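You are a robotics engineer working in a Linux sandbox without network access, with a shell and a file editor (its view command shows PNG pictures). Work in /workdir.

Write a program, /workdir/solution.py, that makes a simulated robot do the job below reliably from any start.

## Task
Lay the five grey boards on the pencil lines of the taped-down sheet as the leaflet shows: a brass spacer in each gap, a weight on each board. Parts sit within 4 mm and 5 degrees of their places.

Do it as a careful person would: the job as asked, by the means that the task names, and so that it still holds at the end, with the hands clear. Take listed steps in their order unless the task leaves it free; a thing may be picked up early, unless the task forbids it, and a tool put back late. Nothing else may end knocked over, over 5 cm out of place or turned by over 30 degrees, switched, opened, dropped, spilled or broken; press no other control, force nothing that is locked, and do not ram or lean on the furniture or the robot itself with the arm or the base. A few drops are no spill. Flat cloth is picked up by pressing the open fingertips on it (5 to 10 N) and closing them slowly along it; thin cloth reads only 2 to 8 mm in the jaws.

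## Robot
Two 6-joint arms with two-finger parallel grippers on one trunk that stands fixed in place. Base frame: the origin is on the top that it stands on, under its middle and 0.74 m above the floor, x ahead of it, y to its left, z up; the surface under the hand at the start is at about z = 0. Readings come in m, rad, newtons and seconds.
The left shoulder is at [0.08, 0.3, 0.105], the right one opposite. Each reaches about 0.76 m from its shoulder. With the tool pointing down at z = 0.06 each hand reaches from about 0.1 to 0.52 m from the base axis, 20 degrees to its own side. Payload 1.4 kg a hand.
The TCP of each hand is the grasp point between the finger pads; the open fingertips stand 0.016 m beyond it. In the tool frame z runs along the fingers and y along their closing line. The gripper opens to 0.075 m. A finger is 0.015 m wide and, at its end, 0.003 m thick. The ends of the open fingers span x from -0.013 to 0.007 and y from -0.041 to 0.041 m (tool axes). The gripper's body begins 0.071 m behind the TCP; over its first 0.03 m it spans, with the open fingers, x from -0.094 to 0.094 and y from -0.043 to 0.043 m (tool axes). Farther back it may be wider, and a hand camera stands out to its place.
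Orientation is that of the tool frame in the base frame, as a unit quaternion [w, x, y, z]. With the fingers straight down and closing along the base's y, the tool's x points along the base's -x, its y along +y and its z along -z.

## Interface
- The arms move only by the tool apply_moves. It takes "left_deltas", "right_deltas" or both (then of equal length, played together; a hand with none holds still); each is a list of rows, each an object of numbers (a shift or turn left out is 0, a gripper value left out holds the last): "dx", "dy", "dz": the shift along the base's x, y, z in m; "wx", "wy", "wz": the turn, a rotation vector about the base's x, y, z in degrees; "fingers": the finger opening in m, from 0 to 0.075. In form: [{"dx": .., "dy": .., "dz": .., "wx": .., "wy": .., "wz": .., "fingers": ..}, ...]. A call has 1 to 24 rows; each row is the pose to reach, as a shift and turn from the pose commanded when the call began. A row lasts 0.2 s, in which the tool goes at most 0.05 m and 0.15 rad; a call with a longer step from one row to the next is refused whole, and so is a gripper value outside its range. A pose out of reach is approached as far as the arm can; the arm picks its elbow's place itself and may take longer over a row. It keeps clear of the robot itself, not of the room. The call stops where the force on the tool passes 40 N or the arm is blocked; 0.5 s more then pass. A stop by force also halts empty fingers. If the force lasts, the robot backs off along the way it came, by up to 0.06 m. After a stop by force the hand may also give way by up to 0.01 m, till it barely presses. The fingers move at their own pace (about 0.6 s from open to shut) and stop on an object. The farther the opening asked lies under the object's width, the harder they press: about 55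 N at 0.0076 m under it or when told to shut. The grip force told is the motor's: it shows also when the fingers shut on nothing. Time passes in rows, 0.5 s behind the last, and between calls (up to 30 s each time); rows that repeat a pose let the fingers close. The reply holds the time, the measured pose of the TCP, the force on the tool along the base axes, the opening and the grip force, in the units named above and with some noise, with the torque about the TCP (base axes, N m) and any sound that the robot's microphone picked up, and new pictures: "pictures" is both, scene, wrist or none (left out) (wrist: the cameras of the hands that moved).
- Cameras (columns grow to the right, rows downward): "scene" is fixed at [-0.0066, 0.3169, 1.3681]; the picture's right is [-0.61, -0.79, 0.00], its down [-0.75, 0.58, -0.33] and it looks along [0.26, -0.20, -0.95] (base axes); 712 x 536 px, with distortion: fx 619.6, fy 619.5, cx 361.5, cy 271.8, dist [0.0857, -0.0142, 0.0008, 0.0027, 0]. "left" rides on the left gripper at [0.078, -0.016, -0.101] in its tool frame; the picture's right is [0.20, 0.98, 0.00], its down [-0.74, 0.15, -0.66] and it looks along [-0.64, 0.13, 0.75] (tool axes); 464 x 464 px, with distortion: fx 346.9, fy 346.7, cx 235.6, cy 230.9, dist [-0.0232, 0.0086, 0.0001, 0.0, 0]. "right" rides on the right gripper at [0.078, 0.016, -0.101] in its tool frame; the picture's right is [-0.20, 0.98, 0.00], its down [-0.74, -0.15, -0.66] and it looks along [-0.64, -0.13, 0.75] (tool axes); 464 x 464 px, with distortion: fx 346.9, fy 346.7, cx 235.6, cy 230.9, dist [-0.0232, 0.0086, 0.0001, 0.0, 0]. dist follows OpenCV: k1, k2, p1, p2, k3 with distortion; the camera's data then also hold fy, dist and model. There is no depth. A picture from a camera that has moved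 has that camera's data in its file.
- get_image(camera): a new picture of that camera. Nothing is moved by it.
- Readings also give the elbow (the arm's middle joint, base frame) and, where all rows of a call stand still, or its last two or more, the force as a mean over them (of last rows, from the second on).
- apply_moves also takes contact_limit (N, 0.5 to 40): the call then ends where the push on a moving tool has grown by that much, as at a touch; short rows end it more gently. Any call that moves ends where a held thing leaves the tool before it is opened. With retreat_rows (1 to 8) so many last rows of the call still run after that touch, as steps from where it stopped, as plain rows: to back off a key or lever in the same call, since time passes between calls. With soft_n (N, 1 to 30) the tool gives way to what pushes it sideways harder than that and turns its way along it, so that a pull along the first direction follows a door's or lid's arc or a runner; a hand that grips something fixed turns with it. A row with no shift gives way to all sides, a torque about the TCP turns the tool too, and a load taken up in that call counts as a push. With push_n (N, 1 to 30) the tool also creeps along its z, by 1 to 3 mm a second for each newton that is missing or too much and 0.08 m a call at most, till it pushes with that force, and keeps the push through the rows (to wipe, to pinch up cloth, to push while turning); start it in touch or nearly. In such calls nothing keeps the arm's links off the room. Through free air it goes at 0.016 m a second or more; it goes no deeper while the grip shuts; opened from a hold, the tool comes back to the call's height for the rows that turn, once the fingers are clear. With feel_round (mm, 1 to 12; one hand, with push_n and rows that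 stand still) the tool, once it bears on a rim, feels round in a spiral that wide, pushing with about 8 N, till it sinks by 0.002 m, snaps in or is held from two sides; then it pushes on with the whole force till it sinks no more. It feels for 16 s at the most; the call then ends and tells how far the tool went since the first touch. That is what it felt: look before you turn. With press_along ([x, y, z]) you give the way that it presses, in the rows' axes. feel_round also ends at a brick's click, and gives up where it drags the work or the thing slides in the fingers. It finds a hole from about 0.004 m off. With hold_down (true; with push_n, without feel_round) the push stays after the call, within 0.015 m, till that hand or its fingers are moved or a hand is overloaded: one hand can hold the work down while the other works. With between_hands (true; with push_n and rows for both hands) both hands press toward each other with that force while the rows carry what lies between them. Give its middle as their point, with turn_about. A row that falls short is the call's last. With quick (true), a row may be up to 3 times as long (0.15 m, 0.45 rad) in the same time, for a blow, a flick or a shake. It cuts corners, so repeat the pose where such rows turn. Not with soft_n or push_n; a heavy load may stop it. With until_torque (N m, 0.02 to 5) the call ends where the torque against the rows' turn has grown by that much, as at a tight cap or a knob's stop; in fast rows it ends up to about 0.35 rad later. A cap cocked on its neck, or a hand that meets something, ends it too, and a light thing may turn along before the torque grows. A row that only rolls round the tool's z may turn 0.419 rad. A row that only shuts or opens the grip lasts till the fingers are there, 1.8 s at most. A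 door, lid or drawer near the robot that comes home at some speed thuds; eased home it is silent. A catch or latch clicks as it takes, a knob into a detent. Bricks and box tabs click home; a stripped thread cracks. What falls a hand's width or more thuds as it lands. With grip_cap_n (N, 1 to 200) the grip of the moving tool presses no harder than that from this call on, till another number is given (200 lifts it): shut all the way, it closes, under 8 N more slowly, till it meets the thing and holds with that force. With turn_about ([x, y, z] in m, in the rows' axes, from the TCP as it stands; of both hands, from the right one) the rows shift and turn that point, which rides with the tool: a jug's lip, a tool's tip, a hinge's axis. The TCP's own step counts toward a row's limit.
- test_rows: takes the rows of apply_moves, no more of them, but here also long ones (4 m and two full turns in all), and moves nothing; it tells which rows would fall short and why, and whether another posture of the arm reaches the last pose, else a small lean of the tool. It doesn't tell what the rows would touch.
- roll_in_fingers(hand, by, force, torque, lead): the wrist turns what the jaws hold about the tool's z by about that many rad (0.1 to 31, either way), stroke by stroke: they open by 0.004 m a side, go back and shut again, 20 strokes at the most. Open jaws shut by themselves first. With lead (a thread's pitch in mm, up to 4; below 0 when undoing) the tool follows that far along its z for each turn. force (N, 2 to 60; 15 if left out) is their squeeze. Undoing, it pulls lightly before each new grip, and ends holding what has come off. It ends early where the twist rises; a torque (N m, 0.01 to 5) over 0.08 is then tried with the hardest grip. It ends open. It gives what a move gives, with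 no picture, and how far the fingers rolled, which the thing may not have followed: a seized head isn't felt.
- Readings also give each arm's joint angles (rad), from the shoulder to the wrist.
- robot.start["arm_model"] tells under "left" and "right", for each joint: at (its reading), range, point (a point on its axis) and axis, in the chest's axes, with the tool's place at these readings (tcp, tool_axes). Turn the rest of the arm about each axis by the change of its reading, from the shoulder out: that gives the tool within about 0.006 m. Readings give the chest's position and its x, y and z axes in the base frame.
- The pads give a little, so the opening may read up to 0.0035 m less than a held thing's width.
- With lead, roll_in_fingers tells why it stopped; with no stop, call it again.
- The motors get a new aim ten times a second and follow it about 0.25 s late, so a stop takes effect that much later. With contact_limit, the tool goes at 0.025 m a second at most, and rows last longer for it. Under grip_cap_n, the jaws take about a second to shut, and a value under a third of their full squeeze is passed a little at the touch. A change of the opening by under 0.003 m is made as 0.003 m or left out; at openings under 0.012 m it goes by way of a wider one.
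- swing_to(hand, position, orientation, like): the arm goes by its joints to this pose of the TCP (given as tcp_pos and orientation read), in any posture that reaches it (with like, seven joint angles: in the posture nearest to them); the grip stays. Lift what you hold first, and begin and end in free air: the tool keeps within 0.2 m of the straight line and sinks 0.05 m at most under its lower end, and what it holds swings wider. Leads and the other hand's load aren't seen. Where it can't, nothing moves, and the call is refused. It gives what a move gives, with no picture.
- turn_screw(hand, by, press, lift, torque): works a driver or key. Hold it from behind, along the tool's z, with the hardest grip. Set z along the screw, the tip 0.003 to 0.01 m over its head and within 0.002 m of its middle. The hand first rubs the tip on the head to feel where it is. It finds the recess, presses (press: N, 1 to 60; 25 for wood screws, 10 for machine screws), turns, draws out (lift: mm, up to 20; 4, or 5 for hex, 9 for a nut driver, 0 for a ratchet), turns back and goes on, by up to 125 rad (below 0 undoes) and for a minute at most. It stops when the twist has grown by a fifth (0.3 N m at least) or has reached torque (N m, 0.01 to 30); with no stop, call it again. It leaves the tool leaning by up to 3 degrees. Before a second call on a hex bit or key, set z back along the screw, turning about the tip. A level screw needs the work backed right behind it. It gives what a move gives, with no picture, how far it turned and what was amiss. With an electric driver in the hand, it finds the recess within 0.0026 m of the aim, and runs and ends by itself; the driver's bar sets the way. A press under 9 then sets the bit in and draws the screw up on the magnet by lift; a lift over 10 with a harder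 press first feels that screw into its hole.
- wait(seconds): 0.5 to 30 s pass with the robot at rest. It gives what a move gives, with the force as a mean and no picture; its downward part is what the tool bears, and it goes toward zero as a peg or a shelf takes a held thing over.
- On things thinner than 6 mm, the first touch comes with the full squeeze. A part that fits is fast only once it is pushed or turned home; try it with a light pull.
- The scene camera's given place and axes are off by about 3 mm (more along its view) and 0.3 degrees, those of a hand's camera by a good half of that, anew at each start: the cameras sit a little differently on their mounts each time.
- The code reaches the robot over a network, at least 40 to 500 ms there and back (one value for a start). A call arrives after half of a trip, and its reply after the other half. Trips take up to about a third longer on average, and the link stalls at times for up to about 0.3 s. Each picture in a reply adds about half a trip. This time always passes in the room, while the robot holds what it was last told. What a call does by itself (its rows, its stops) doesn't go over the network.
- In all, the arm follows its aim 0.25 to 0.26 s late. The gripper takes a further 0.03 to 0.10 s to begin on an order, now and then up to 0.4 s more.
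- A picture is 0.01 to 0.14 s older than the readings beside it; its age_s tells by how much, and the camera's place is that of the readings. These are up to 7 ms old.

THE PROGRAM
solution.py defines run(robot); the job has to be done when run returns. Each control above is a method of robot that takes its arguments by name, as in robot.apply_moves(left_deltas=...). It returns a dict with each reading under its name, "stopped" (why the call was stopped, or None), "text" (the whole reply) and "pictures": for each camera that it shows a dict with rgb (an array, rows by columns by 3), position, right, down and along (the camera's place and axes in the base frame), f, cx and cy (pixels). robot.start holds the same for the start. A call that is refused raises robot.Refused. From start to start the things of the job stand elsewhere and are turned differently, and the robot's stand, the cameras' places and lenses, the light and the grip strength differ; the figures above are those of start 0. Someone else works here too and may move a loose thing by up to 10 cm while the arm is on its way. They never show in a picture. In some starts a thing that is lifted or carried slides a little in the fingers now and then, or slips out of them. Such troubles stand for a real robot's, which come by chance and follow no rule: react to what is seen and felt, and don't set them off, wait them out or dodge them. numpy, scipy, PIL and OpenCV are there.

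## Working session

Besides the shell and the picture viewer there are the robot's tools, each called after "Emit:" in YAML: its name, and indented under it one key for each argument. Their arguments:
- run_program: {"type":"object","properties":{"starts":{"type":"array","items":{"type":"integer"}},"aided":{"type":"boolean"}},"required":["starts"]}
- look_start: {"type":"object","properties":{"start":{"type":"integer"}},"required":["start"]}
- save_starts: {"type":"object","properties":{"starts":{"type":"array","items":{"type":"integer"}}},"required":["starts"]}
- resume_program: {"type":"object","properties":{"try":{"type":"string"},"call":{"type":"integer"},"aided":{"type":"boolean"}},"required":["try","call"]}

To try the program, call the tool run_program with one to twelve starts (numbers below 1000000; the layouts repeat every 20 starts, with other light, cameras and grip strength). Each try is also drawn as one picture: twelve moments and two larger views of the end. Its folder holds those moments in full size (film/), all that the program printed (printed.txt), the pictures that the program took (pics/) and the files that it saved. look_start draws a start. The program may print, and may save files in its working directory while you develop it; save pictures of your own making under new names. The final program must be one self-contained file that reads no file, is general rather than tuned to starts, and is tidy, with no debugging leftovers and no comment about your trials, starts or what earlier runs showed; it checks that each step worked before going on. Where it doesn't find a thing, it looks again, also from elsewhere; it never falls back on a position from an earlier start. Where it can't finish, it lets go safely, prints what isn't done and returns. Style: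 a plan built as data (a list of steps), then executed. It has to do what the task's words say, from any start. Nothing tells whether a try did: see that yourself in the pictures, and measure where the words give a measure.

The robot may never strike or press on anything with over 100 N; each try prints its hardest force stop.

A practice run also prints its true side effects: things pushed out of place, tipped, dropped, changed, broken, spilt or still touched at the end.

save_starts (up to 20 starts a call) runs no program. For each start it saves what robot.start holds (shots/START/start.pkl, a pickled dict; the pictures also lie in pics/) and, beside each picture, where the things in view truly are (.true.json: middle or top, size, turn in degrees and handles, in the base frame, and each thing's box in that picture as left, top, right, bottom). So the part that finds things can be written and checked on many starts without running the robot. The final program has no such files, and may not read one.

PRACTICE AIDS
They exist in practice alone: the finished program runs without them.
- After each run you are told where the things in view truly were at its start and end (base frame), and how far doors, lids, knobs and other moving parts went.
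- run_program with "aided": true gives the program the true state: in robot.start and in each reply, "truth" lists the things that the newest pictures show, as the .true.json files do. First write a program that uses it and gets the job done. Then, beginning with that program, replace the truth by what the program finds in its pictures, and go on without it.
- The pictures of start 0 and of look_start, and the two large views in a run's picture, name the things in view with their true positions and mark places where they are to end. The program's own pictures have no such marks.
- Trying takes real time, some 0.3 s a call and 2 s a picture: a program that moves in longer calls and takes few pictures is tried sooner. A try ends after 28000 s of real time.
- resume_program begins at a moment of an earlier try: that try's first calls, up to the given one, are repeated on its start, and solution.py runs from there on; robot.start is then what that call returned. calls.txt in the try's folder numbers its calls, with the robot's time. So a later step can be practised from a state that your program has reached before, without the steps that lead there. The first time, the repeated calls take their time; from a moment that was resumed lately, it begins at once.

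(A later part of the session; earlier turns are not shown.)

```bash
cd /workdir && cat src/p5_things.py src/p6_look.py
```

```text
# ---------------------------------------------------------------- the things

@dataclass(eq=False)
class Kind:
    """A sort of thing: its shape, and the poses in which it may rest over a spot of the table."""
    name: str
    solids: list
    mass: float
    rests: list
    symmetries: np.ndarray

    @property
    def stuff(self):
        return self.solids[0].stuff

    @cached_property
    def core(self):
        """Points well inside the parts that are made of the thing's main stuff."""
        shares = grid(*[np.linspace(-0.4, 0.4, n) for n in (4, 3, 2)])
        return np.vstack([
            shares * solid.size * ([0.75, 0.75, 1] if solid.round else 1) + solid.corners.mean(0)
            for solid in self.solids if solid.stuff == self.stuff])


@dataclass(eq=False)
class Thing:
    kind: Kind
    pose: np.ndarray
    laid: bool = False

    @property
    def middle(self):
        return carried(self.pose, self.kind.core.mean(0))

    @property
    def flat(self):
        return self.kind.stuff == "card" and abs(self.pose[2, 2]) > 0.95

    def hulls(self, frame=np.eye(4)):
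        return [carried(frame @ self.pose, solid.corners) for solid in self.kind.solids]


def resting(solids, rotation, height=0.0):
    """The pose in which a turned shape stands over the origin."""
    corners = np.vstack([solid.corners for solid in solids]) @ rotation.T
    middle = solids[0].corners.mean(0) @ rotation.T
    return pose(rotation, [-middle[0], -middle[1], height - corners[:, 2].min()])


def board_kind(name, x, y, rests):
    solids = [Solid((x, y, BOARD), -BOARD / 2, stuff="card")]
    return Kind(name, solids, 0.02, [resting(solids, *rest) for rest in rests],
                pose(turn(np.pi * np.array([0 * X, X, Y, Z]))))


def weight_kind(name, diameter, mass):
    solids = [Solid((diameter, diameter, 0.0256), 0, True, "iron", 0.7 * MM),
              Solid((0.0177, 0.0177, 0.0089), 0.0346, True, "brass", 0.5 * MM),
              Solid((0.01, 0.01, 0.009), 0.0256, True)]
    return Kind(name, solids, mass, [resting(solids, about(X, tilt * DEG)) for tilt in (0, 90)],
                pose(about(Z, np.arange(0, 360, 10) * DEG)))


def spacer_kind():
    solids = [Solid((0.0257, 0.0113, 0.0187), 0.004, stuff="brass", bevel=1.2 * MM),
              Solid((0.07, 0.0218, 0.0023), 0.002, stuff="brass", bevel=0.8 * MM),
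              Solid((0.07, 0.0054, 0.002), 0, stuff="brass")]
    leans = [0 * X, 0.5 * X, 0.3 * Y, 105 * DEG * X]
    return Kind("spacer", solids, 0.08, [resting(solids, turn(lean)) for lean in leans],
                pose(about(Z, np.array([0, np.pi]))))


FLAT, HOLDER_HEIGHT = np.eye(3), 0.025
FLOOR = board_kind("floor board", *FLOOR_SIZE, [(about(X, 90 * DEG), 0.006), (FLAT, 0)])
LONG_WALL = board_kind("long wall", FLOOR_SIZE[0], WALL_HEIGHT, [(FLAT, 0.02), (FLAT, 0)])
SHORT_WALL = board_kind("short wall", FLOOR_SIZE[1], WALL_HEIGHT, [(FLAT, 0.02), (FLAT, 0)])
LARGE_WEIGHT = weight_kind("large weight", 0.0515, 0.43)
SMALL_WEIGHT = weight_kind("small weight", 0.0294, 0.16)
SPACER = spacer_kind()
FAMILIES = [[LARGE_WEIGHT, SMALL_WEIGHT], [SPACER], [LONG_WALL, SHORT_WALL], [FLOOR]]


def outline(view, kind, frame, spacing=5.0):
    """Points on a thing's outline in a view: for each stuff the points and outward normals.

    A board is taken by the face that it shows to the camera.
    """
    rims, found = [], {}
    for solid in kind.solids:
        corners = solid.kernel
        if solid.stuff == "card":
            corners = corners[4:] if (view.place - frame[:3, 3]) @ frame[:3, 2] > 0 else corners[:4]
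        corners = carried(frame, corners)
        pixels = view.project(corners)
        order = cv2.convexHull(pixels.astype(np.float32), returnPoints=False).ravel()
        order = np.r_[order, order[0]]
        sides = np.diff(pixels[order], axis=0)
        rims.append((solid, corners[order], pixels[order], unit(sides)[:, ::-1] * [1, -1],
                     np.r_[0, np.cumsum(length(sides))]))
    lowest = HOLDER_HEIGHT if kind is FLOOR and abs(frame[2, 2]) < 0.3 else -np.inf
    for solid, corners, pixels, normals, run in (rim for rim in rims if rim[0].stuff):
        stations = np.linspace(0, run[-1], int(np.clip(run[-1] / spacing, 16, 90)), endpoint=False)
        stations += stations[1] / 2
        normals = normals[np.clip(np.searchsorted(run, stations) - 1, 0, len(normals) - 1)]
        points = np.stack([np.interp(stations, run, column) for column in corners.T], -1)
        points += solid.bevel * normals @ view.camera[:3, :2].T
        spots, shown = view.project(points), points[:, 2] > lowest
        for other, _, rim, outward, _ in rims:
            if other is not solid and other.stuff != "iron":
                beyond = ((spots[:, None] - rim[:-1]) * outward).sum(-1).max(1)
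                shown &= beyond > view.pixels_for(other.bevel, frame[:3, 3]) - 0.1
        found.setdefault(solid.stuff, []).append(np.c_[points, normals][shown])
    return {stuff: np.vstack(rows) for stuff, rows in found.items()}


def seek_edges(view, stuff, pixels, normals, reach):
    """How far out along the normals a stuff ends, whether it does so, and where that can be seen."""
    offsets = np.arange(-reach - 4, reach + 4.1, 0.5 if reach < 5 else 1.0)
    scan = pixels[:, None] + offsets[:, None] * normals[:, None]
    span, rows = round(3 / (offsets[1] - offsets[0])), np.arange(len(pixels))
    free = ndimage.minimum_filter1d(view.on(view.free, scan), span + 1, axis=1)
    inside = np.cumsum(view.on(view.stuff[stuff], scan), axis=1) / span
    fall = np.zeros(inside.shape)
    fall[:, span:-span] = 2 * inside[:, span:-span] - inside[:, :-2 * span] - inside[:, 2 * span:]
    best = (fall * free - 0.4 * np.abs(offsets) / (reach + 4)).argmax(1)
    found, seen = (fall * free)[rows, best] > 0.45, free[:, len(offsets) // 2]
    if reach >= 5:
        return offsets[best] + 0.5, found, seen
    along = normals[:, None, ::-1] * [1, -1]
    colours = np.mean([sample(view.smooth, scan + k * along) for k in (-1.2, 0, 1.2)], axis=0)
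    change = length(ndimage.gaussian_filter1d(colours, 1.2, axis=1, order=1, mode="nearest"))
    change *= np.abs(offsets - offsets[best, None]) < (5 if stuff == "card" else 3)
    if stuff == "card":
        crest = (change >= ndimage.maximum_filter1d(change, 3, axis=1)) & (change > 0.013)
        best, found = crest.argmax(1), found & crest.any(1)
    else:
        best = change.argmax(1)
    best = np.clip(best, 1, len(offsets) - 2)
    before, top, after = (change[rows, best + k] for k in (-1, 0, 1))
    fine = np.clip(0.5 * (after - before) / (2 * top - before - after + 1e-9), -1, 1)
    return offsets[best] + 0.5 * fine, found, seen


def outline_misses(view, kind, frame, reach):
    """For a thing's outline in a view: slopes, misses in pixels, found and seen."""
    parts = []
    for stuff, rows in outline(view, kind, frame).items():
        points, normals = rows[:, :3], rows[:, 3:]
        parts.append((view.slopes(points, normals, frame[:3, 3]),
                      *seek_edges(view, stuff, view.project(points), normals, reach)))
    return [np.concatenate(column) for column in zip(*parts)]


def trusted(misses, found, reach):
    """Weights for misses that were sought so many pixels far; large ones count little."""
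    scale = max(0.4 * reach, 0.8)
    return found / (1 + (misses / scale) ** 2) ** 2 / scale ** 2 / 2


def fit(thing, views, spread, reach=0.012):
    """Where a thing's outline fits views best, and the share of it that they bear out.

    It is sought up to `reach` away, and each view may be shifted by about its doubt.
    """
    def misses_in(frame, radius, offsets):
        for view, offset in zip(views, np.reshape(offsets, (-1, 3))):
            pixels = max(view.pixels_for(radius, frame[:3, 3]), 2.0)
            yield pixels, *outline_misses(view, thing.kind, shift(offset) @ frame, round(pixels))

    def measure(frame, radius, *offsets):
        parts = []
        for own, (pixels, slopes, misses, found, _) in zip(np.eye(len(views)), misses_in(frame, radius, offsets)):
            parts.append((np.hstack([slopes, np.kron(own, slopes[:, 3:])]), misses,
                          trusted(misses, found, pixels)))
        return [np.concatenate(column) for column in zip(*parts)]

    radii = [reach * share for share in (1, 1, 0.7, 0.5, 0.3, 0.2, 0.1)] + [0, 0]
    doubts = np.repeat([view.doubt for view in views], 3)
    frame, offsets = refine(thing.pose, measure, np.r_[spread, doubts], radii)
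    borne, in_sight = 0, 0.1
    for view, (_, _, misses, found, seen) in zip(views, misses_in(frame, 0, offsets)):
        scale = 0.9 + view.pixels_for(0.5 * MM, frame[:3, 3])
        borne += (found * seen * np.exp(-(misses / scale) ** 2 / 2)).mean()
        in_sight += seen.mean()
    return frame, borne / in_sight


def rest_spread(kind):
    """How far a thing that was roughly found may be turned and shifted."""
    tilt = 0.3 if kind is SPACER else 0.03
    return np.array([tilt, tilt, 0.3, 0.02, 0.02, 0.004])


def unblocked(room, views, thing):
    """The views without what other things cover of this one."""
    def nearer(view, other):
        if other.flat or thing.flat:
            return not other.flat
        return length(other.middle - view.place) < length(thing.middle - view.place)

    return [view.past([other for other in room.things if other is not thing and nearer(view, other)])
            for view in views]


def best_views(room, views, thing, count=3):
    """The nearest views that show most of a thing."""
    core = carried(thing.pose, thing.kind.core)
    views = unblocked(room, [view for view in views if view.shows(core).mean() > 0.4], thing)
    worth = np.array([view.shows(core).mean() / length(view.place - thing.middle) for view in views])
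    return [views[i] for i in np.argsort(-worth)[:count] if views[i].shows(core).mean() > 0.4]


def identify(room, family, spot, views):
    """The thing of a family that best explains the views near a spot, and how well it does."""
    span = 0.012 if family[0].stuff != "card" else 0.036
    base = spot * [1, 1, 0] + room.ground(spot) * Z
    shifts = pose(place=base + grid(*[np.linspace(-span, span, 7)] * 2, [0]))
    yaws = pose(about(Z, np.arange(0, 360, 15) * DEG))
    tries = []
    for kind in family:
        for rank, rest in enumerate(kind.rests):
            turns = yaws[:1 if kind.solids[0].round else 12] if rest[2, 2] > 0.999 else yaws
            frames = shifts[:, None] @ turns @ rest
            cores = carried(frames, kind.core)
            shares = sum(view.shows(cores, view.stuff[kind.stuff]).mean(-1) for view in views)
            shares -= length(frames[..., :2, 3] - spot[:2])
            for column in np.argsort(-shares.max(0))[:2]:
                guess = Thing(kind, frames[shares[:, column].argmax(), column])
                frame, borne = fit(guess, views, rest_spread(kind))
                tries.append((borne - 0.03 * (rank > 0), Thing(kind, frame)))
    best = max(tries, key=lambda entry: entry[0])[1]
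    for kind in family:
        frame, borne = fit(Thing(kind, best.pose), views, rest_spread(kind))
        tries.append((borne - 0.03, Thing(kind, frame)))
    return max(tries, key=lambda entry: entry[0])


def detect(room, family, views, spots):
    """Add to the room the things of a family that views show near some spots."""
    kind = family[0]
    xs, ys = (np.arange(column.min() - 0.04, column.max() + 0.04, 0.004) for column in spots.T[:2])
    points = grid(xs, ys, [0]).reshape(len(xs), len(ys), 3)
    wanted = KDTree(spots).query(points)[0] < 0.045
    points[..., 2] = room.ground(points) + carried(kind.rests[0], kind.core.mean(0))[2]
    votes, voters = np.zeros(points.shape[:2]), np.full(points.shape[:2], 3.0)
    for view in views:
        view = view.past([thing for thing in room.things if thing.kind in family or not thing.flat])
        pixels = view.project(points)
        say = view.on(view.free, pixels) / length(points - view.place) ** 2
        votes += say * view.on(view.stuff[kind.stuff], pixels)
        voters += say
    votes = wanted * ndimage.gaussian_filter(votes / voters, 3 if kind.stuff == "card" else 1.2)
    for _ in range(16):
        peak = np.unravel_index(votes.argmax(), votes.shape)
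        if votes[peak] < 0.3:
            break
        spot = points[peak]
        votes[length(points - spot) < (0.045 if kind.stuff == "card" else 0.022)] = 0
        near = [view for view in views if view.shows(spot, view.stuff[kind.stuff])]
        near = best_views(room, near, Thing(kind, shift(spot * [1, 1, 0]) @ kind.rests[0]))
        if not near:
            continue
        borne, thing = identify(room, family, spot, near)
        if borne > 0.5 and not any(overlap(thing, other) for other in room.things):
            room.things.append(thing)
            for solid in thing.kind.solids:
                votes[solid.distance(carried(inverse(thing.pose), points)) < 0.012] = 0


def overlap(thing, other):
    """Whether two things are too much in one place to be both there."""
    core = carried(inverse(other.pose) @ thing.pose, thing.kind.core)
    away = np.min([solid.distance(core) for solid in other.kind.solids], axis=0)
    return (away < (0.008 if thing.kind.stuff == other.kind.stuff else 0)).mean() > 0.3


def take_stock(room, views, spots):
    """Bring the room's loose things up to date with views of the region round some spots."""
    for thing in [thing for thing in room.things if not thing.laid]:
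        near = best_views(room, views, thing)
        if near and length(spots - thing.middle * [1, 1, 0]).min() < 0.04:
            thing.pose, borne = fit(thing, near, rest_spread(thing.kind) / 2, 0.008)
            if borne < 0.45:
                room.things.remove(thing)
    for family in FAMILIES:
        detect(room, family, views, spots)
    for thing in room.things:
        local = carried(inverse(thing.pose), room.unseen)
        room.clear_away(thing.kind.solids[0].distance(local) < 0.035)
    for view in views:
        carve(room, view)


def carve(room, view):
    """Mark as free the space through which a view shows the table or something low on it."""
    parts = ndimage.binary_dilation(view.stuff["wood"] | view.stuff["brass"] | view.stuff["iron"], iterations=3)
    hulls = [carried(room.sheet, rectangle(MAT, MAT))]
    hulls += [hull for thing in room.things for hull in thing.hulls() if hull[:, 2].max() < 0.06]
    low = view.stuff["table"] | parts | view.shadow(hulls, 4)
    low = (cv2.medianBlur(low.astype(np.uint8), 3) > 0) & view.free
    cells = room.unseen
    inside = view.on(ndimage.distance_transform_edt(low), view.project(cells))
    room.clear_away(inside > view.pixels_for(0.005 + view.doubt, cells))


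# ---------------------------------------------------------------- looking

GAZE_ANGLE = 21 * DEG
GAZE = about(Y, -GAZE_ANGLE) @ Z  # from the camera past the fingertips, in tool axes
SIGHTINGS = 10


def gazes(arm, targets, distances, bearings, slants, twists=(0,)):
    """Reachable postures that show points from these distances, bearings, slants and twists.

    The bearing is reckoned from the way out of the arm's foot, the slant from straight down.
    """
    index, distance, bearing, slant, twist = grid(range(len(targets)), distances, bearings, slants, twists).T
    target = np.asarray(targets)[index.astype(int)]
    out = target - arm.foot[:3, 3]
    hand = (about(Z, np.arctan2(out[:, 1], out[:, 0]) + bearing * DEG)
            @ about(Y, GAZE_ANGLE - slant * DEG) @ DOWN @ about(GAZE, twist * DEG))
    place = target - distance[:, None] * (hand @ GAZE) - hand @ arm.mount()[:3, 3]
    joints, room = arm.solve(pose(hand, place))
    return joints[room > 0.08]


def calibrate(room, arm):
    """Learn an arm's errors from the pencil lines, seen from postures far apart."""
    joints = gazes(arm, [room.sheet[:3, 3]], (0.25, 0.3, 0.36, 0.42), range(-60, 61, 20),
                   range(25, 61, 8), range(-90, 91, 30))
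    risks = room.risk(arm, joints, WIDEST, margin=0.08)
    joints = joints[risks < risks.min() + 2]
    novelty, whites = 3 - 0.1 * length(joints - joints.mean(0)), []
    chance = np.random.default_rng(0)
    for _ in range(2 * SIGHTINGS):
        goal = joints[novelty.argmax()]
        novelty = np.minimum(novelty, length((joints - goal) * [1.5, 1, 1, 1, 1, 0.6]))
        travel(room, arm, goal)
        view = hand_view(arm)
        draws = chance.multivariate_normal(arm.errors.ravel(), arm.doubt,
                                           6 if len(arm.sightings) > 3 else 40)
        guesses = [view.camera @ inverse(arm.camera_at(arm.joints, 0, errors.reshape(-1, 6)))
                   @ room.sheet for errors in draws]
        seen = fit_lines(view, [room.sheet] + guesses)
        if seen is not None:
            arm.calibrate(room.sheet @ inverse(seen) @ view.camera)
            whites.append(paper_white(view, seen))
        if len(arm.sightings) == SIGHTINGS:
            arm.white, arm.sight = np.median(whites, axis=0), view.but(camera=np.eye(4))
            return
    raise Trouble(f"the {arm.name} hand could not make out the pencil lines")


def park(room, arm):
    if length(arm.joints - rest_posture(arm)) > 0.1:
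        travel(room, arm, rest_posture(arm), WIDEST)


def survey(room, arm, spots, needs, distances, chance):
    """Views that show spots from several sides, as often as each needs; `needs` is used up."""
    targets = chance.choice(len(spots), 90, p=needs / needs.sum())
    targets = spots[targets] + chance.normal(0, 0.015, (90, 3)) * [1, 1, 0]
    joints = gazes(arm, targets, distances, (-45, -20, 5, 30) + chance.uniform(0, 15, 4), (18, 32, 46, 58))
    cameras = arm.tool_at(joints) @ arm.mount()
    rays = spots + 0.02 * Z - cameras[:, None, :3, 3]
    sight = arm.sight.shows(rays @ cameras[:, :3, :3])
    rays, away = unit(rays), length(rays)
    worth = sight * np.minimum(distances[-1] / away, 1) ** 2 * np.clip(-1.5 * rays[..., 2], 0, 1)
    views = []
    while len(joints) and len(views) < 16:
        gains = np.minimum(worth, needs).sum(1)
        best = np.argsort(-gains)[:60]
        gains = gains[best] / (1 + room.risk(arm, joints[best], WIDEST, margin=0.04) / 3)
        if gains.max() < 2:
            break
        chosen = best[gains.argmax()]
        travel(room, arm, joints[chosen], WIDEST)
        views.append(hand_view(arm))
        carve(room, views[-1])
        needs -= np.minimum(worth[chosen], needs)
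        worth *= np.minimum(length(rays - rays[chosen]) / 0.35, 1) ** (worth[chosen] > 0)
    return views


def look_round(room, arms, spots, needs, distances, chance):
    """Survey spots, each with the nearer arm, and take stock of what is there."""
    away = np.array([length(spots - arm.foot[:3, 3]) + 0.08 * arm.side for arm in arms])
    views = []
    for index, arm in enumerate(arms):
        own = needs * (away.argmin(0) == index)
        if own.sum() > 0.15 * min(needs.sum(), 50):
            park(room, arms[1 - index])
            views += survey(room, arm, spots, own, distances, chance)
    take_stock(room, views, spots[needs > 0])


def search(room, arms, kinds, thorough, chance):
    """Look for things of some kinds wherever the scene camera shows that they might be."""
    for arm in arms:
        park(room, arm)
    scene = scene_view(arms[0].robot, room.sheet)
    carve(room, scene)
    scene = scene.past(room.things)
    spots = carried(room.sheet, grid(np.arange(TABLE_NEAR + 0.02, TABLE_FAR - 0.01, 0.03),
                                     np.arange(TABLE_LEFT - 0.04, -0.75, -0.03), [-SHEET_HEIGHT]))
    away = np.min([length(spots - arm.foot[:3, 3]) for arm in arms], axis=0)
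    spots = spots[(away > 0.08) & (away < 0.72) & (spots[:, 0] > -0.08) & (spots[:, 1] > -0.62)]
    patches = spots[:, None] + grid(*[np.linspace(-0.018, 0.018, 7)] * 2, [0.02])
    likely = scene.shows(patches, np.any([scene.stuff[kind.stuff] for kind in kinds], 0)).mean(1) > 0.08
    hidden = scene.shows(patches, ~scene.stuff["table"]).mean(1) > 0.3
    needs = np.where(likely, 1.8, hidden * (0.8 if thorough else 0.0))
    if needs.any():
        look_round(room, arms, spots, needs, (0.26, 0.33), chance)


def sight(room, arm):
    """A view from the hand, and the pose that takes true places to those the arm reckons with.

    Over the sheet, the pencil lines and the laid boards tell where the camera truly is.
    """
    view = hand_view(arm)
    if not room.ground(arm.tool[:3, 3]) and not view.shows(room.sheet[:3, 3]):
        return view.but(doubt=0.7 * MM), np.eye(4)
    bare = view.past(room.things)
    boards = [(thing, *unblocked(room, [view], thing)) for thing in room.things if thing.laid and thing.flat]

    def measure(sheet, radius):
        pixels = max(view.pixels_for(radius, arm.tool[:3, 3]), 2.0)
        parts = [line_misses(bare, sheet, round(pixels))]
        for board, own in boards:
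            frame = sheet @ inverse(room.sheet) @ board.pose
            slopes, misses, found, _ = outline_misses(own, board.kind, frame, round(pixels))
            slopes[:, :3] += np.cross(frame[:3, 3] - sheet[:3, 3], slopes[:, 3:])
            parts.append((slopes, misses, found))
        slopes, misses, found = (np.concatenate(column) for column in zip(*parts))
        return slopes, misses, trusted(misses, found, pixels)

    radii = np.array([3.5, 3, 2, 1.5, 0, 0, 0]) * MM
    drift = refine(room.sheet, measure, [0.3 * DEG] * 3 + [1.5 * MM] * 3, radii)[0] @ inverse(room.sheet)
    return view.but(camera=inverse(drift) @ view.camera, doubt=0.25 * MM), drift


def vantages(room, arm, thing, tool):
    """Two postures that show a thing well from different sides; the second is near a tool pose."""
    back, tilt, swing = grid((0.03, 0.055, 0.08, 0.11), np.arange(-24, 37, 12) * DEG,
                             np.arange(-24, 25, 12) * DEG).T
    out = unit((thing.middle - arm.foot[:3, 3]) * [1, 1, 0])
    rotations = turn(np.outer(tilt, np.cross(out, Z)) + np.outer(swing, out))
    tools = turned(tool @ shift(np.outer(-back, Z)), tool[:3, 3], rotations)
    joints, slack = arm.solve(tools)
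    cameras = tools @ arm.mount()
    rays = unit(thing.middle - cameras[:, :3, 3])
    shown = arm.sight.shows(carried(inverse(cameras), balls_on(thing.hulls())[:, :3])).mean(1)
    facing = np.abs(rays @ thing.pose[:3, 2]) if thing.kind.stuff == "card" else 1
    costs = (room.risk(arm, joints, WIDEST) + TOUCH * (slack < 0.04) + 15 * (1 - shown)
             + 40 * np.maximum(0.45 - facing, 0) + 50 * back + 6 * np.hypot(tilt, swing))
    near = costs.argmin()
    far = (costs - 40 * back + 40 * np.maximum(0.3 - length(rays - rays[near]), 0)).argmin()
    return joints[[far, near]]


def locate(room, arm, thing, tool, reach=0.015):
    """Measure a thing closely from near a tool pose; gives the drift of the last look."""
    views, thing.laid = [], False
    for joints in vantages(room, arm, thing, tool):
        travel(room, arm, joints, WIDEST)
        view, drift = sight(room, arm)
        views.append(view)
    views[-1].doubt = 0.1 * MM
    frame, borne = fit(thing, unblocked(room, views, thing), rest_spread(thing.kind), reach)
    if borne < 0.5:
        raise Trouble(f"the {thing.kind.name} is not where it was thought to be")
    thing.pose = frame
    return drift
```

```bash
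cd /workdir && cat src/p7_plan.py src/p8_handle.py
```

```text
# ---------------------------------------------------------------- choosing how to move a thing

APPROACH, LIFT, RELAY_COST = 0.028, 0.022, 12
TIP_HALF_WIDTH = 7.2 * MM


@dataclass(eq=False)
class Grip:
    """A tool pose in a thing's frame, the width between the pads and the opening to come with."""
    tool: np.ndarray
    width: float
    opening: float
    cost: float


def from_above(point, lowest, yaw, pitch):
    """A tool pose aimed at a point, with the fingertips reaching down to a given height."""
    rotation = about(Z, yaw * DEG) @ about(Y, -pitch * DEG) @ DOWN
    tips = grid(FINGER[0, 3:], [0], FINGER[0, :1]) @ rotation[2]
    return pose(rotation, point + rotation[:, 2] * (lowest - point[2] - tips.min()) / rotation[2, 2])


def side_grips(kind, point, width, lowest):
    """Grips for a thing that lies on its side."""
    rest = kind.rests[-1]
    return [Grip(inverse(rest) @ from_above(carried(rest, point), lowest, yaw, pitch), width,
                 min(width + 0.022, WIDEST), 6 + (pitch / 25) ** 2)
            for yaw in (-90, 90) for pitch in range(-45, 46, 15)]


def weight_grips(kind):
    by_knob = [Grip(from_above(0.04 * Z, 0.03, 0, pitch), 0.018, 0.04, (pitch / 25) ** 2)
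               for pitch in (-45, -30, -15, 0, 10, 20, 30, 38, 45, 50, 55, 60)]
    return by_knob + side_grips(kind, 0.016 * Z, kind.solids[0].size[0], 0.006)


def spacer_grips():
    ways = [(0, 0.012, 0.04, 0), (0, 0.012, 0.028, 3), (90, 0.026, 0.048, 1)]
    lowest = {pitch: np.interp(pitch, [35, 52], [0.008, 0.013])
              for pitch in (-40, -28, -18, -9, 0, 9, 18, 28, 36, 43, 48, 52)}
    square = [Grip(from_above(0.018 * Z, low, yaw, pitch), width, opening, cost + (pitch / 25) ** 2)
              for yaw, width, opening, cost in ways for pitch, low in lowest.items()]
    askew = [Grip(from_above(0.018 * Z, lowest[pitch], yaw, pitch), 0.02, 0.048,
                  20 + 20 * abs(np.sin(2 * yaw * DEG)))
             for yaw in (-75, -60, -45, -30, -15, 15, 30, 45, 60, 75) for pitch in (43, 48, 52)]
    return square + askew + side_grips(SPACER, 0.0175 * Z, 0.026, 0.002)


def edge_grips():
    return [Grip(from_above(along * X, -0.005, 0, pitch), WALL_HEIGHT, 0.066,
                 (pitch / 15) ** 2 + (along / 0.015) ** 2)
            for along in (-0.03, -0.015, 0, 0.015, 0.03) for pitch in range(-30, 41, 10)]


def face_grips():
    return [Grip(pose(about(Z, lean * DEG) @ about(X, (90 + askew) * DEG), [along, FLOOR_SIZE[1] / 2 - 0.003, 0]),
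                 BOARD, 0.04, (lean / 25) ** 2 + (along / 0.02) ** 2 + abs(askew))
            for along in np.linspace(-0.048, 0.048, 5) for lean in range(-50, 51, 10) for askew in (-4, 0, 4)]


def pushing_grips(kind, outward):
    """Both fingertips on the ground, touching the edge of a flat board that faces some way.

    They stand nearly upright, for slanting fingers would ride up on the board.
    """
    half, span = np.abs([outward, np.cross(outward, Z)]) @ kind.solids[0].size * [0.5, 1]
    opening, grips = min(span - 0.014, WIDEST), []
    for flip, pitch in ((0, 0), (0, 7), (0, 14), (0, 20), (180, 0), (180, 4)):
        tool = from_above(0 * X, -BOARD / 2, np.arctan2(outward[1], outward[0]) / DEG + flip, pitch)
        tip = carried(tool, FINGER[0, 0] * Z)
        grips.append(Grip(shift((half + TIP_HALF_WIDTH - tip @ outward) * outward) @ tool,
                          opening, opening, (pitch / 12) ** 2 + flip / 60))
    return grips


def fitting(kind, grips):
    """The grips in which the open hand is clear of the thing itself."""
    def away(grip):
        points = carried(grip.tool, hand_balls(grip.opening)[:, :3])
        return min(solid.distance(points).min() for solid in kind.solids)

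    return [grip for grip in grips if away(grip) > 0.001]


GRIPS = {kind: fitting(kind, grips) for kind, grips in [
    (LARGE_WEIGHT, weight_grips(LARGE_WEIGHT)), (SMALL_WEIGHT, weight_grips(SMALL_WEIGHT)),
    (SPACER, spacer_grips()), (LONG_WALL, edge_grips()), (SHORT_WALL, edge_grips()), (FLOOR, face_grips())]}


def access(room, arm, tools, openings, thing):
    """What it costs an arm to come in to tool poses and to rise from them."""
    tools = shift(0, 0, 0.006 * (thing.kind.stuff == "card")) @ tools
    inner, outer, upper = (arm.solve(frames) for frames in
                           (tools, tools @ shift(0, 0, -APPROACH), shift(0, 0, LIFT) @ tools))
    slack = np.min([inner[1], outer[1], upper[1]], axis=0)
    costs, openings = np.full(slack.shape, np.inf), np.broadcast_to(openings, slack.shape)
    for opening in np.unique(openings[slack > 0.015]):
        chosen = (slack > 0.015) & (openings == opening)
        risks = [room.risk(arm, joints[chosen], opening, ignore=thing) for joints, _ in (inner, outer)]
        costs[chosen] = np.maximum(*risks) + 0.3 / slack[chosen]
    return np.where(costs < TOUCH, costs, np.inf)


def grip_costs(room, arm, thing, frames, grips, letting_go=False):
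    """For each pose of a thing and each grip, the least cost and the tool pose that has it."""
    tools = (np.asarray(frames)[:, None] @ thing.kind.symmetries)[:, :, None] @ [g.tool for g in grips]
    if letting_go:
        costs = access(room, arm, tools, [release_opening(thing.kind, g.width) for g in grips], thing)
    else:
        costs = access(room, arm, tools, [g.opening for g in grips], thing)
        costs += [g.cost for g in grips]
    best = costs.argmin(1)[:, None]
    return costs.min(1), np.take_along_axis(tools, best[..., None, None], 1)[:, 0]


def release_opening(kind, width):
    return min(width + (0.005 if kind.stuff == "card" else 0.01), WIDEST)


def set_downs(kind, goal, exact=True):
    """Poses in which a thing may be let go so that it comes to lie at a goal, with their costs.

    The floor board is set on one edge; what is only parked may rock upright by itself.
    """
    if kind is FLOOR:
        rims = [goal[:3, :3] @ (way * [*FLOOR_SIZE, 0]) / 2 for way in (X, Y, -X, -Y)]
        tilts = [(rim, angle) for rim in rims for angle in (24, 30)]
    elif kind is SPACER and not exact and goal[2, 2] > 0.9:
        tilts = [(goal[:3, 1] * sign * 0.006, angle) for sign, angle in ((1, 0), (1, 25), (-1, 25))]
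    else:
        return goal[None], np.zeros(1)
    frames = [turned(goal, goal[:3, 3] + rim, about(unit(np.cross(Z, rim)), angle * DEG)) for rim, angle in tilts]
    return np.array(frames), np.array([angle / 4 for _, angle in tilts])


def drop_costs(room, arm, thing, goal, grips, exact=True):
    frames, extra = set_downs(thing.kind, goal, exact)
    return (grip_costs(room, arm, thing, frames, grips, True)[0] + extra[:, None]).min(0)


def relay_spots(room, thing, lying):
    """Free places on the corners of the sheet, where a thing can be parked and taken anew."""
    yaws = range(0, 360, 45) if lying else range(0, 180, 30 if thing.kind is SPACER else 180)
    spots = pose(place=grid([-0.108, 0.108], [-0.105, 0.105], [0]))[:, None] @ pose(about(Z, np.array(yaws) * DEG))
    others = [other.middle for other in room.things if other is not thing and not other.laid]
    return [spot @ thing.kind.rests[-lying] for spot in room.sheet @ spots.reshape(-1, 4, 4)
            if all(length(middle - spot[:3, 3]) > 0.075 for middle in others)]


@dataclass
class Move:
    """Which arm takes which thing how, and where it puts it; `final` unless it is only parked."""
    cost: float
    arm: Arm
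    thing: Thing
    grip: Grip
    tool: np.ndarray
    goal: np.ndarray
    final: bool


def best_move(room, arms, things, goal, whim):
    """The easiest way to bring one of some like things to a goal, or nearer to it.

    `whim(count)` gives small chance costs, so that what went wrong is not tried again and again.
    """
    model, moves = things[0], []
    grips = GRIPS[model.kind]
    picks = {(arm, thing): grip_costs(room, arm, thing, [thing.pose], grips) for arm in arms for thing in things}
    to_go = {arm: np.full(len(grips), np.inf) for arm in arms}

    def offer(target, further):
        for arm in arms:
            drops = drop_costs(room, arm, model, target, grips, target is goal) + further
            to_go[arm] = np.minimum(to_go[arm], drops)
            for thing in things:
                costs, tools = picks[arm, thing]
                total = costs[0] + drops + whim(len(grips))
                best = total.argmin()
                moves.append(Move(total[best], arm, thing, grips[best], tools[0, best], target, target is goal))

    offer(goal, 0)
    ideal = min(costs.min() for costs, _ in picks.values()) + min(costs.min() for costs in to_go.values())
    for lying, bearable in ((0, ideal + RELAY_COST), (1, 80)):
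        if model.kind.stuff != "card" and min(move.cost for move in moves) > bearable and ideal < np.inf:
            spots = relay_spots(room, model, lying)
            onward = [(grip_costs(room, arm, model, spots, grips)[0] + to_go[arm]).min(1) for arm in arms]
            onward = np.min(onward, axis=0) + RELAY_COST
            for index in np.argsort(onward)[:np.isfinite(onward).sum()]:
                offer(spots[index], onward[index])
    move = min(moves, key=lambda move: move.cost)
    if move.cost == np.inf:
        raise Trouble(f"no way was found to move a {model.kind.name}")
    return move


# ---------------------------------------------------------------- handling things

SQUEEZE = {LARGE_WEIGHT: 40, SMALL_WEIGHT: 30, SPACER: 30, FLOOR: 20, LONG_WALL: 10, SHORT_WALL: 10}
PRESS = 2 * MM  # the arm gives by about a millimetre for each newton
RUN_UP = 0.006


def fingertips(tool, width):
    """The corners of the two fingertips."""
    return carried(tool, grid(FINGER[0, 3:], [-width / 2 - FINGER[0, 2], width / 2 + FINGER[0, 2]], FINGER[0, :1]))


def above_ground(room, tool, width, least):
    """The tool pose, raised as far as needed to keep the fingertips so high over the ground."""
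    tips = fingertips(tool, width)
    return shift(0, 0, max((room.ground(tips) + least - tips[:, 2]).max(), 0)) @ tool


def come_in(room, arm, tool, opening, aim):
    """Bring the open fingers in along a tool pose, and end with an aim at or below it."""
    travel(room, arm, arm.postures(tool @ shift(0, 0, -APPROACH)), opening)
    arm.settle(tool @ shift(0, 0, -0.014), 2.5 * MM)
    arm.ease(line(arm.tool, aim, 0.003), shake=1.3, rest=4)
    if length(difference(tool, arm.tool)[3:]) > 0.007:
        raise Trouble(f"the {arm.name} fingers met something")


def pick(room, move):
    arm, thing, grip = move.arm, move.thing, move.grip
    grasp = inverse(thing.pose) @ move.tool
    drift = locate(room, arm, thing, move.tool)
    tool = drift @ thing.pose @ grasp
    come_in(room, arm, above_ground(room, tool, grip.opening, 0), grip.opening,
            above_ground(room, tool, grip.opening, -2 * MM))
    held = inverse(arm.tool) @ drift @ thing.pose
    arm.grip(0, grip_cap_n=SQUEEZE[thing.kind])
    if not 0.5 * grip.width - 0.004 < arm.width < 1.4 * grip.width + 0.004:
        raise Trouble(f"the fingers did not get hold of the {thing.kind.name}")
    arm.holding, arm.held = thing, shift(0, (inverse(grasp) - held)[1, 3], 0) @ held
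    arm.ease(line(arm.tool, shift(0, 0, LIFT) @ arm.tool, 0.004), shake=1.0, rest=0)


def check_hold(room, arm, view, drift, chance):
    """Measure how the thing sits in the fingers; it may have slid."""
    thing, view = arm.holding, view.but(camera=drift @ view.camera, doubt=0.05 * MM)
    spread = np.array([2 * DEG] * 3 + [2 * MM] * 3)
    frame, borne = fit(thing, [view], spread, 0.005)
    for _ in range(20 * (borne < 0.6)):
        slid = nudged(arm.tool, chance.normal(0, [0.2] * 3 + [0.004] * 3)) @ arm.held
        other, better = fit(Thing(thing.kind, slid), [view], 5 * spread, 0.01)
        if better > borne + 0.05:
            frame, borne = other, better
    if borne < 0.35:
        raise Trouble(f"the {thing.kind.name} does not show in the fingers")
    arm.held, thing.pose = inverse(arm.tool) @ frame, frame


def release_pose(room, arm, goal, exact):
    """The best tool pose in which to let go of the held thing."""
    thing = arm.holding
    frames, extra = set_downs(thing.kind, goal, exact)
    tools = frames[:, None] @ thing.kind.symmetries @ inverse(arm.held)
    costs = access(room, arm, tools, release_opening(thing.kind, arm.width), thing) + extra[:, None]
    costs += 2 * length(difference(tools, arm.tool)[..., :3]) / (1 + 20 * length(goal[:3, 3] - thing.middle))
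    if costs.min() == np.inf:
        raise Trouble(f"the {thing.kind.name} cannot be set down as it is held")
    return tools[np.unravel_index(costs.argmin(), costs.shape)]


def put(room, arm, goal, exact, chance):
    """Set the held thing down and withdraw; gives the tool pose in which it was let go."""
    thing, drift = arm.holding, np.eye(4)
    travel(room, arm, raised(arm, arm.postures(release_pose(room, arm, goal, exact)), 0.035))
    if thing.kind is not FLOOR:
        view, drift = sight(room, arm)
        check_hold(room, arm, view, drift, chance)
    tool = release_pose(room, arm, goal, exact)
    if length(difference(tool, arm.tool)[:3]) > 15 * DEG:
        travel(room, arm, raised(arm, arm.postures(tool), 0.035))
    arm.settle(shift(0, 0, 0.009) @ drift @ above_ground(room, tool, arm.width, 0))
    if thing.kind is not FLOOR:
        view, drift = sight(room, arm)
        check_hold(room, arm, view, drift, chance)
        tool = release_pose(room, arm, goal, exact)
    tool = drift @ above_ground(room, shift(0, 0, -1.5 * MM) @ tool, arm.width, 0.5 * MM)
    over = shift(0, 0, arm.tool[2, 3] - tool[2, 3]) @ tool
    arm.ease([over, over, *line(over, tool, 0.0015)], shake=1.3, rest=5)
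    let_go(room, arm)
    thing.pose = goal if exact else inverse(drift) @ thing.pose
    return tool


def let_go(room, arm):
    thing, arm.holding = arm.holding, None
    arm.relax()
    if thing.kind is FLOOR and abs(arm.tool[2, 1]) > 0.5:
        slip_out(room, arm)
    else:
        arm.grip(release_opening(thing.kind, arm.width + 0.001))
        arm.glide(arm.tool @ shift(0, 0, -APPROACH), 0.006)


def slip_out(room, arm):
    """Lower the floor board's near edge on the lower finger, and draw that out from under it."""
    tool = arm.tool
    arm.glide(above_ground(room, tool, WIDEST, 2 * MM), fingers=WIDEST)
    arm.grip(WIDEST)
    tips = fingertips(tool, WIDEST)
    tip, ahead = tips[tips[:, 2].argmin()], unit(tool[:3, 2] * [1, 1, 0])
    pitched = turned(tool, tip, about(np.cross(Z, ahead), np.array([20, 14, 8, 0]) * DEG))
    pitched = pitched[np.argmax(arm.solve(shift(0, 0, 0.02) @ pitched)[1] > 0.03)]
    pitched = above_ground(room, shift(0, 0, -0.02) @ pitched, WIDEST, 2 * MM)
    arm.glide(pitched)
    arm.glide(shift(-0.03 * ahead) @ pitched, 0.008)
    arm.glide(shift(-0.035 * ahead + 0.025 * Z) @ pitched)


def nearest_like(thing, goal):
    """Of the poses that look the same as the thing's, the one nearest to a goal."""
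    frames = thing.pose @ thing.kind.symmetries
    return frames[length(difference(frames, goal)[:, :3]).argmin()]


def best_push(room, arms, thing, goal, whim):
    """The arm, the grip and the pose to push a flat board to, on its way to a goal.

    A board that has little way to go but is askew is pushed past its goal, to be pushed back.
    """
    off = difference(inverse(goal) @ thing.pose, np.eye(4))
    runway, pushes = abs(off[2]) * 0.2, []
    for outward in (X, Y, -X, -Y):
        way = max(off[3:] @ outward, (runway + off[3:] @ outward) / 2)
        end = goal @ shift(off[3:] * [1, 1, 0] - way * outward)
        grips = pushing_grips(thing.kind, outward)
        tools = np.array([thing.pose @ shift(RUN_UP * outward), end])[:, None] @ [g.tool for g in grips]
        tips = fingertips(shift(0, 0, 1.5 * MM) @ tools[0], grips[0].opening)
        blocked = room.clearance(tips, thing).min(-1) < 0.5 * MM
        for arm in arms:
            costs = access(room, arm, tools, grips[0].opening, thing).sum(0) + TOUCH * blocked
            costs += [grip.cost for grip in grips] + whim(len(grips)) - 40 * np.sqrt(max(way, 0) / MM)
            pushes.append((costs.min() + TOUCH * (way < 0.4 * MM), arm, grips[costs.argmin()], outward, end))
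    return min(pushes, key=lambda push: push[0])


def push(room, arm, thing, grip, outward, end):
    """Push a flat board by one edge with both fingertips; gives the tool pose at the end."""
    drift = locate(room, arm, thing, thing.pose @ grip.tool)
    start = drift @ thing.pose @ shift(RUN_UP * outward) @ grip.tool
    come_in(room, arm, start, grip.opening, shift(0, 0, -PRESS) @ start)
    target, ahead = drift @ end @ grip.tool, -end[:3, :3] @ outward
    last, aim = shift(0, 0, -PRESS) @ start, shift(-MM * ahead - PRESS * Z) @ target
    for _ in range(6):
        arm.ease(line(last, aim, 0.002), shake=1.0, rest=4)
        rest = difference(target, arm.tool) * [0, 0, 1, 1, 1, 0]
        if rest[3:] @ ahead < 0.4 * MM:
            break
        last, aim = aim, nudged(aim, 0.8 * rest)
    reached = inverse(drift) @ arm.tool
    arm.glide(shift(-0.004 * ahead + 0.003 * Z) @ arm.tool, 0.003)
    arm.glide(arm.tool @ shift(0, 0, -APPROACH), 0.006)
    thing.pose = end
    return reached
```

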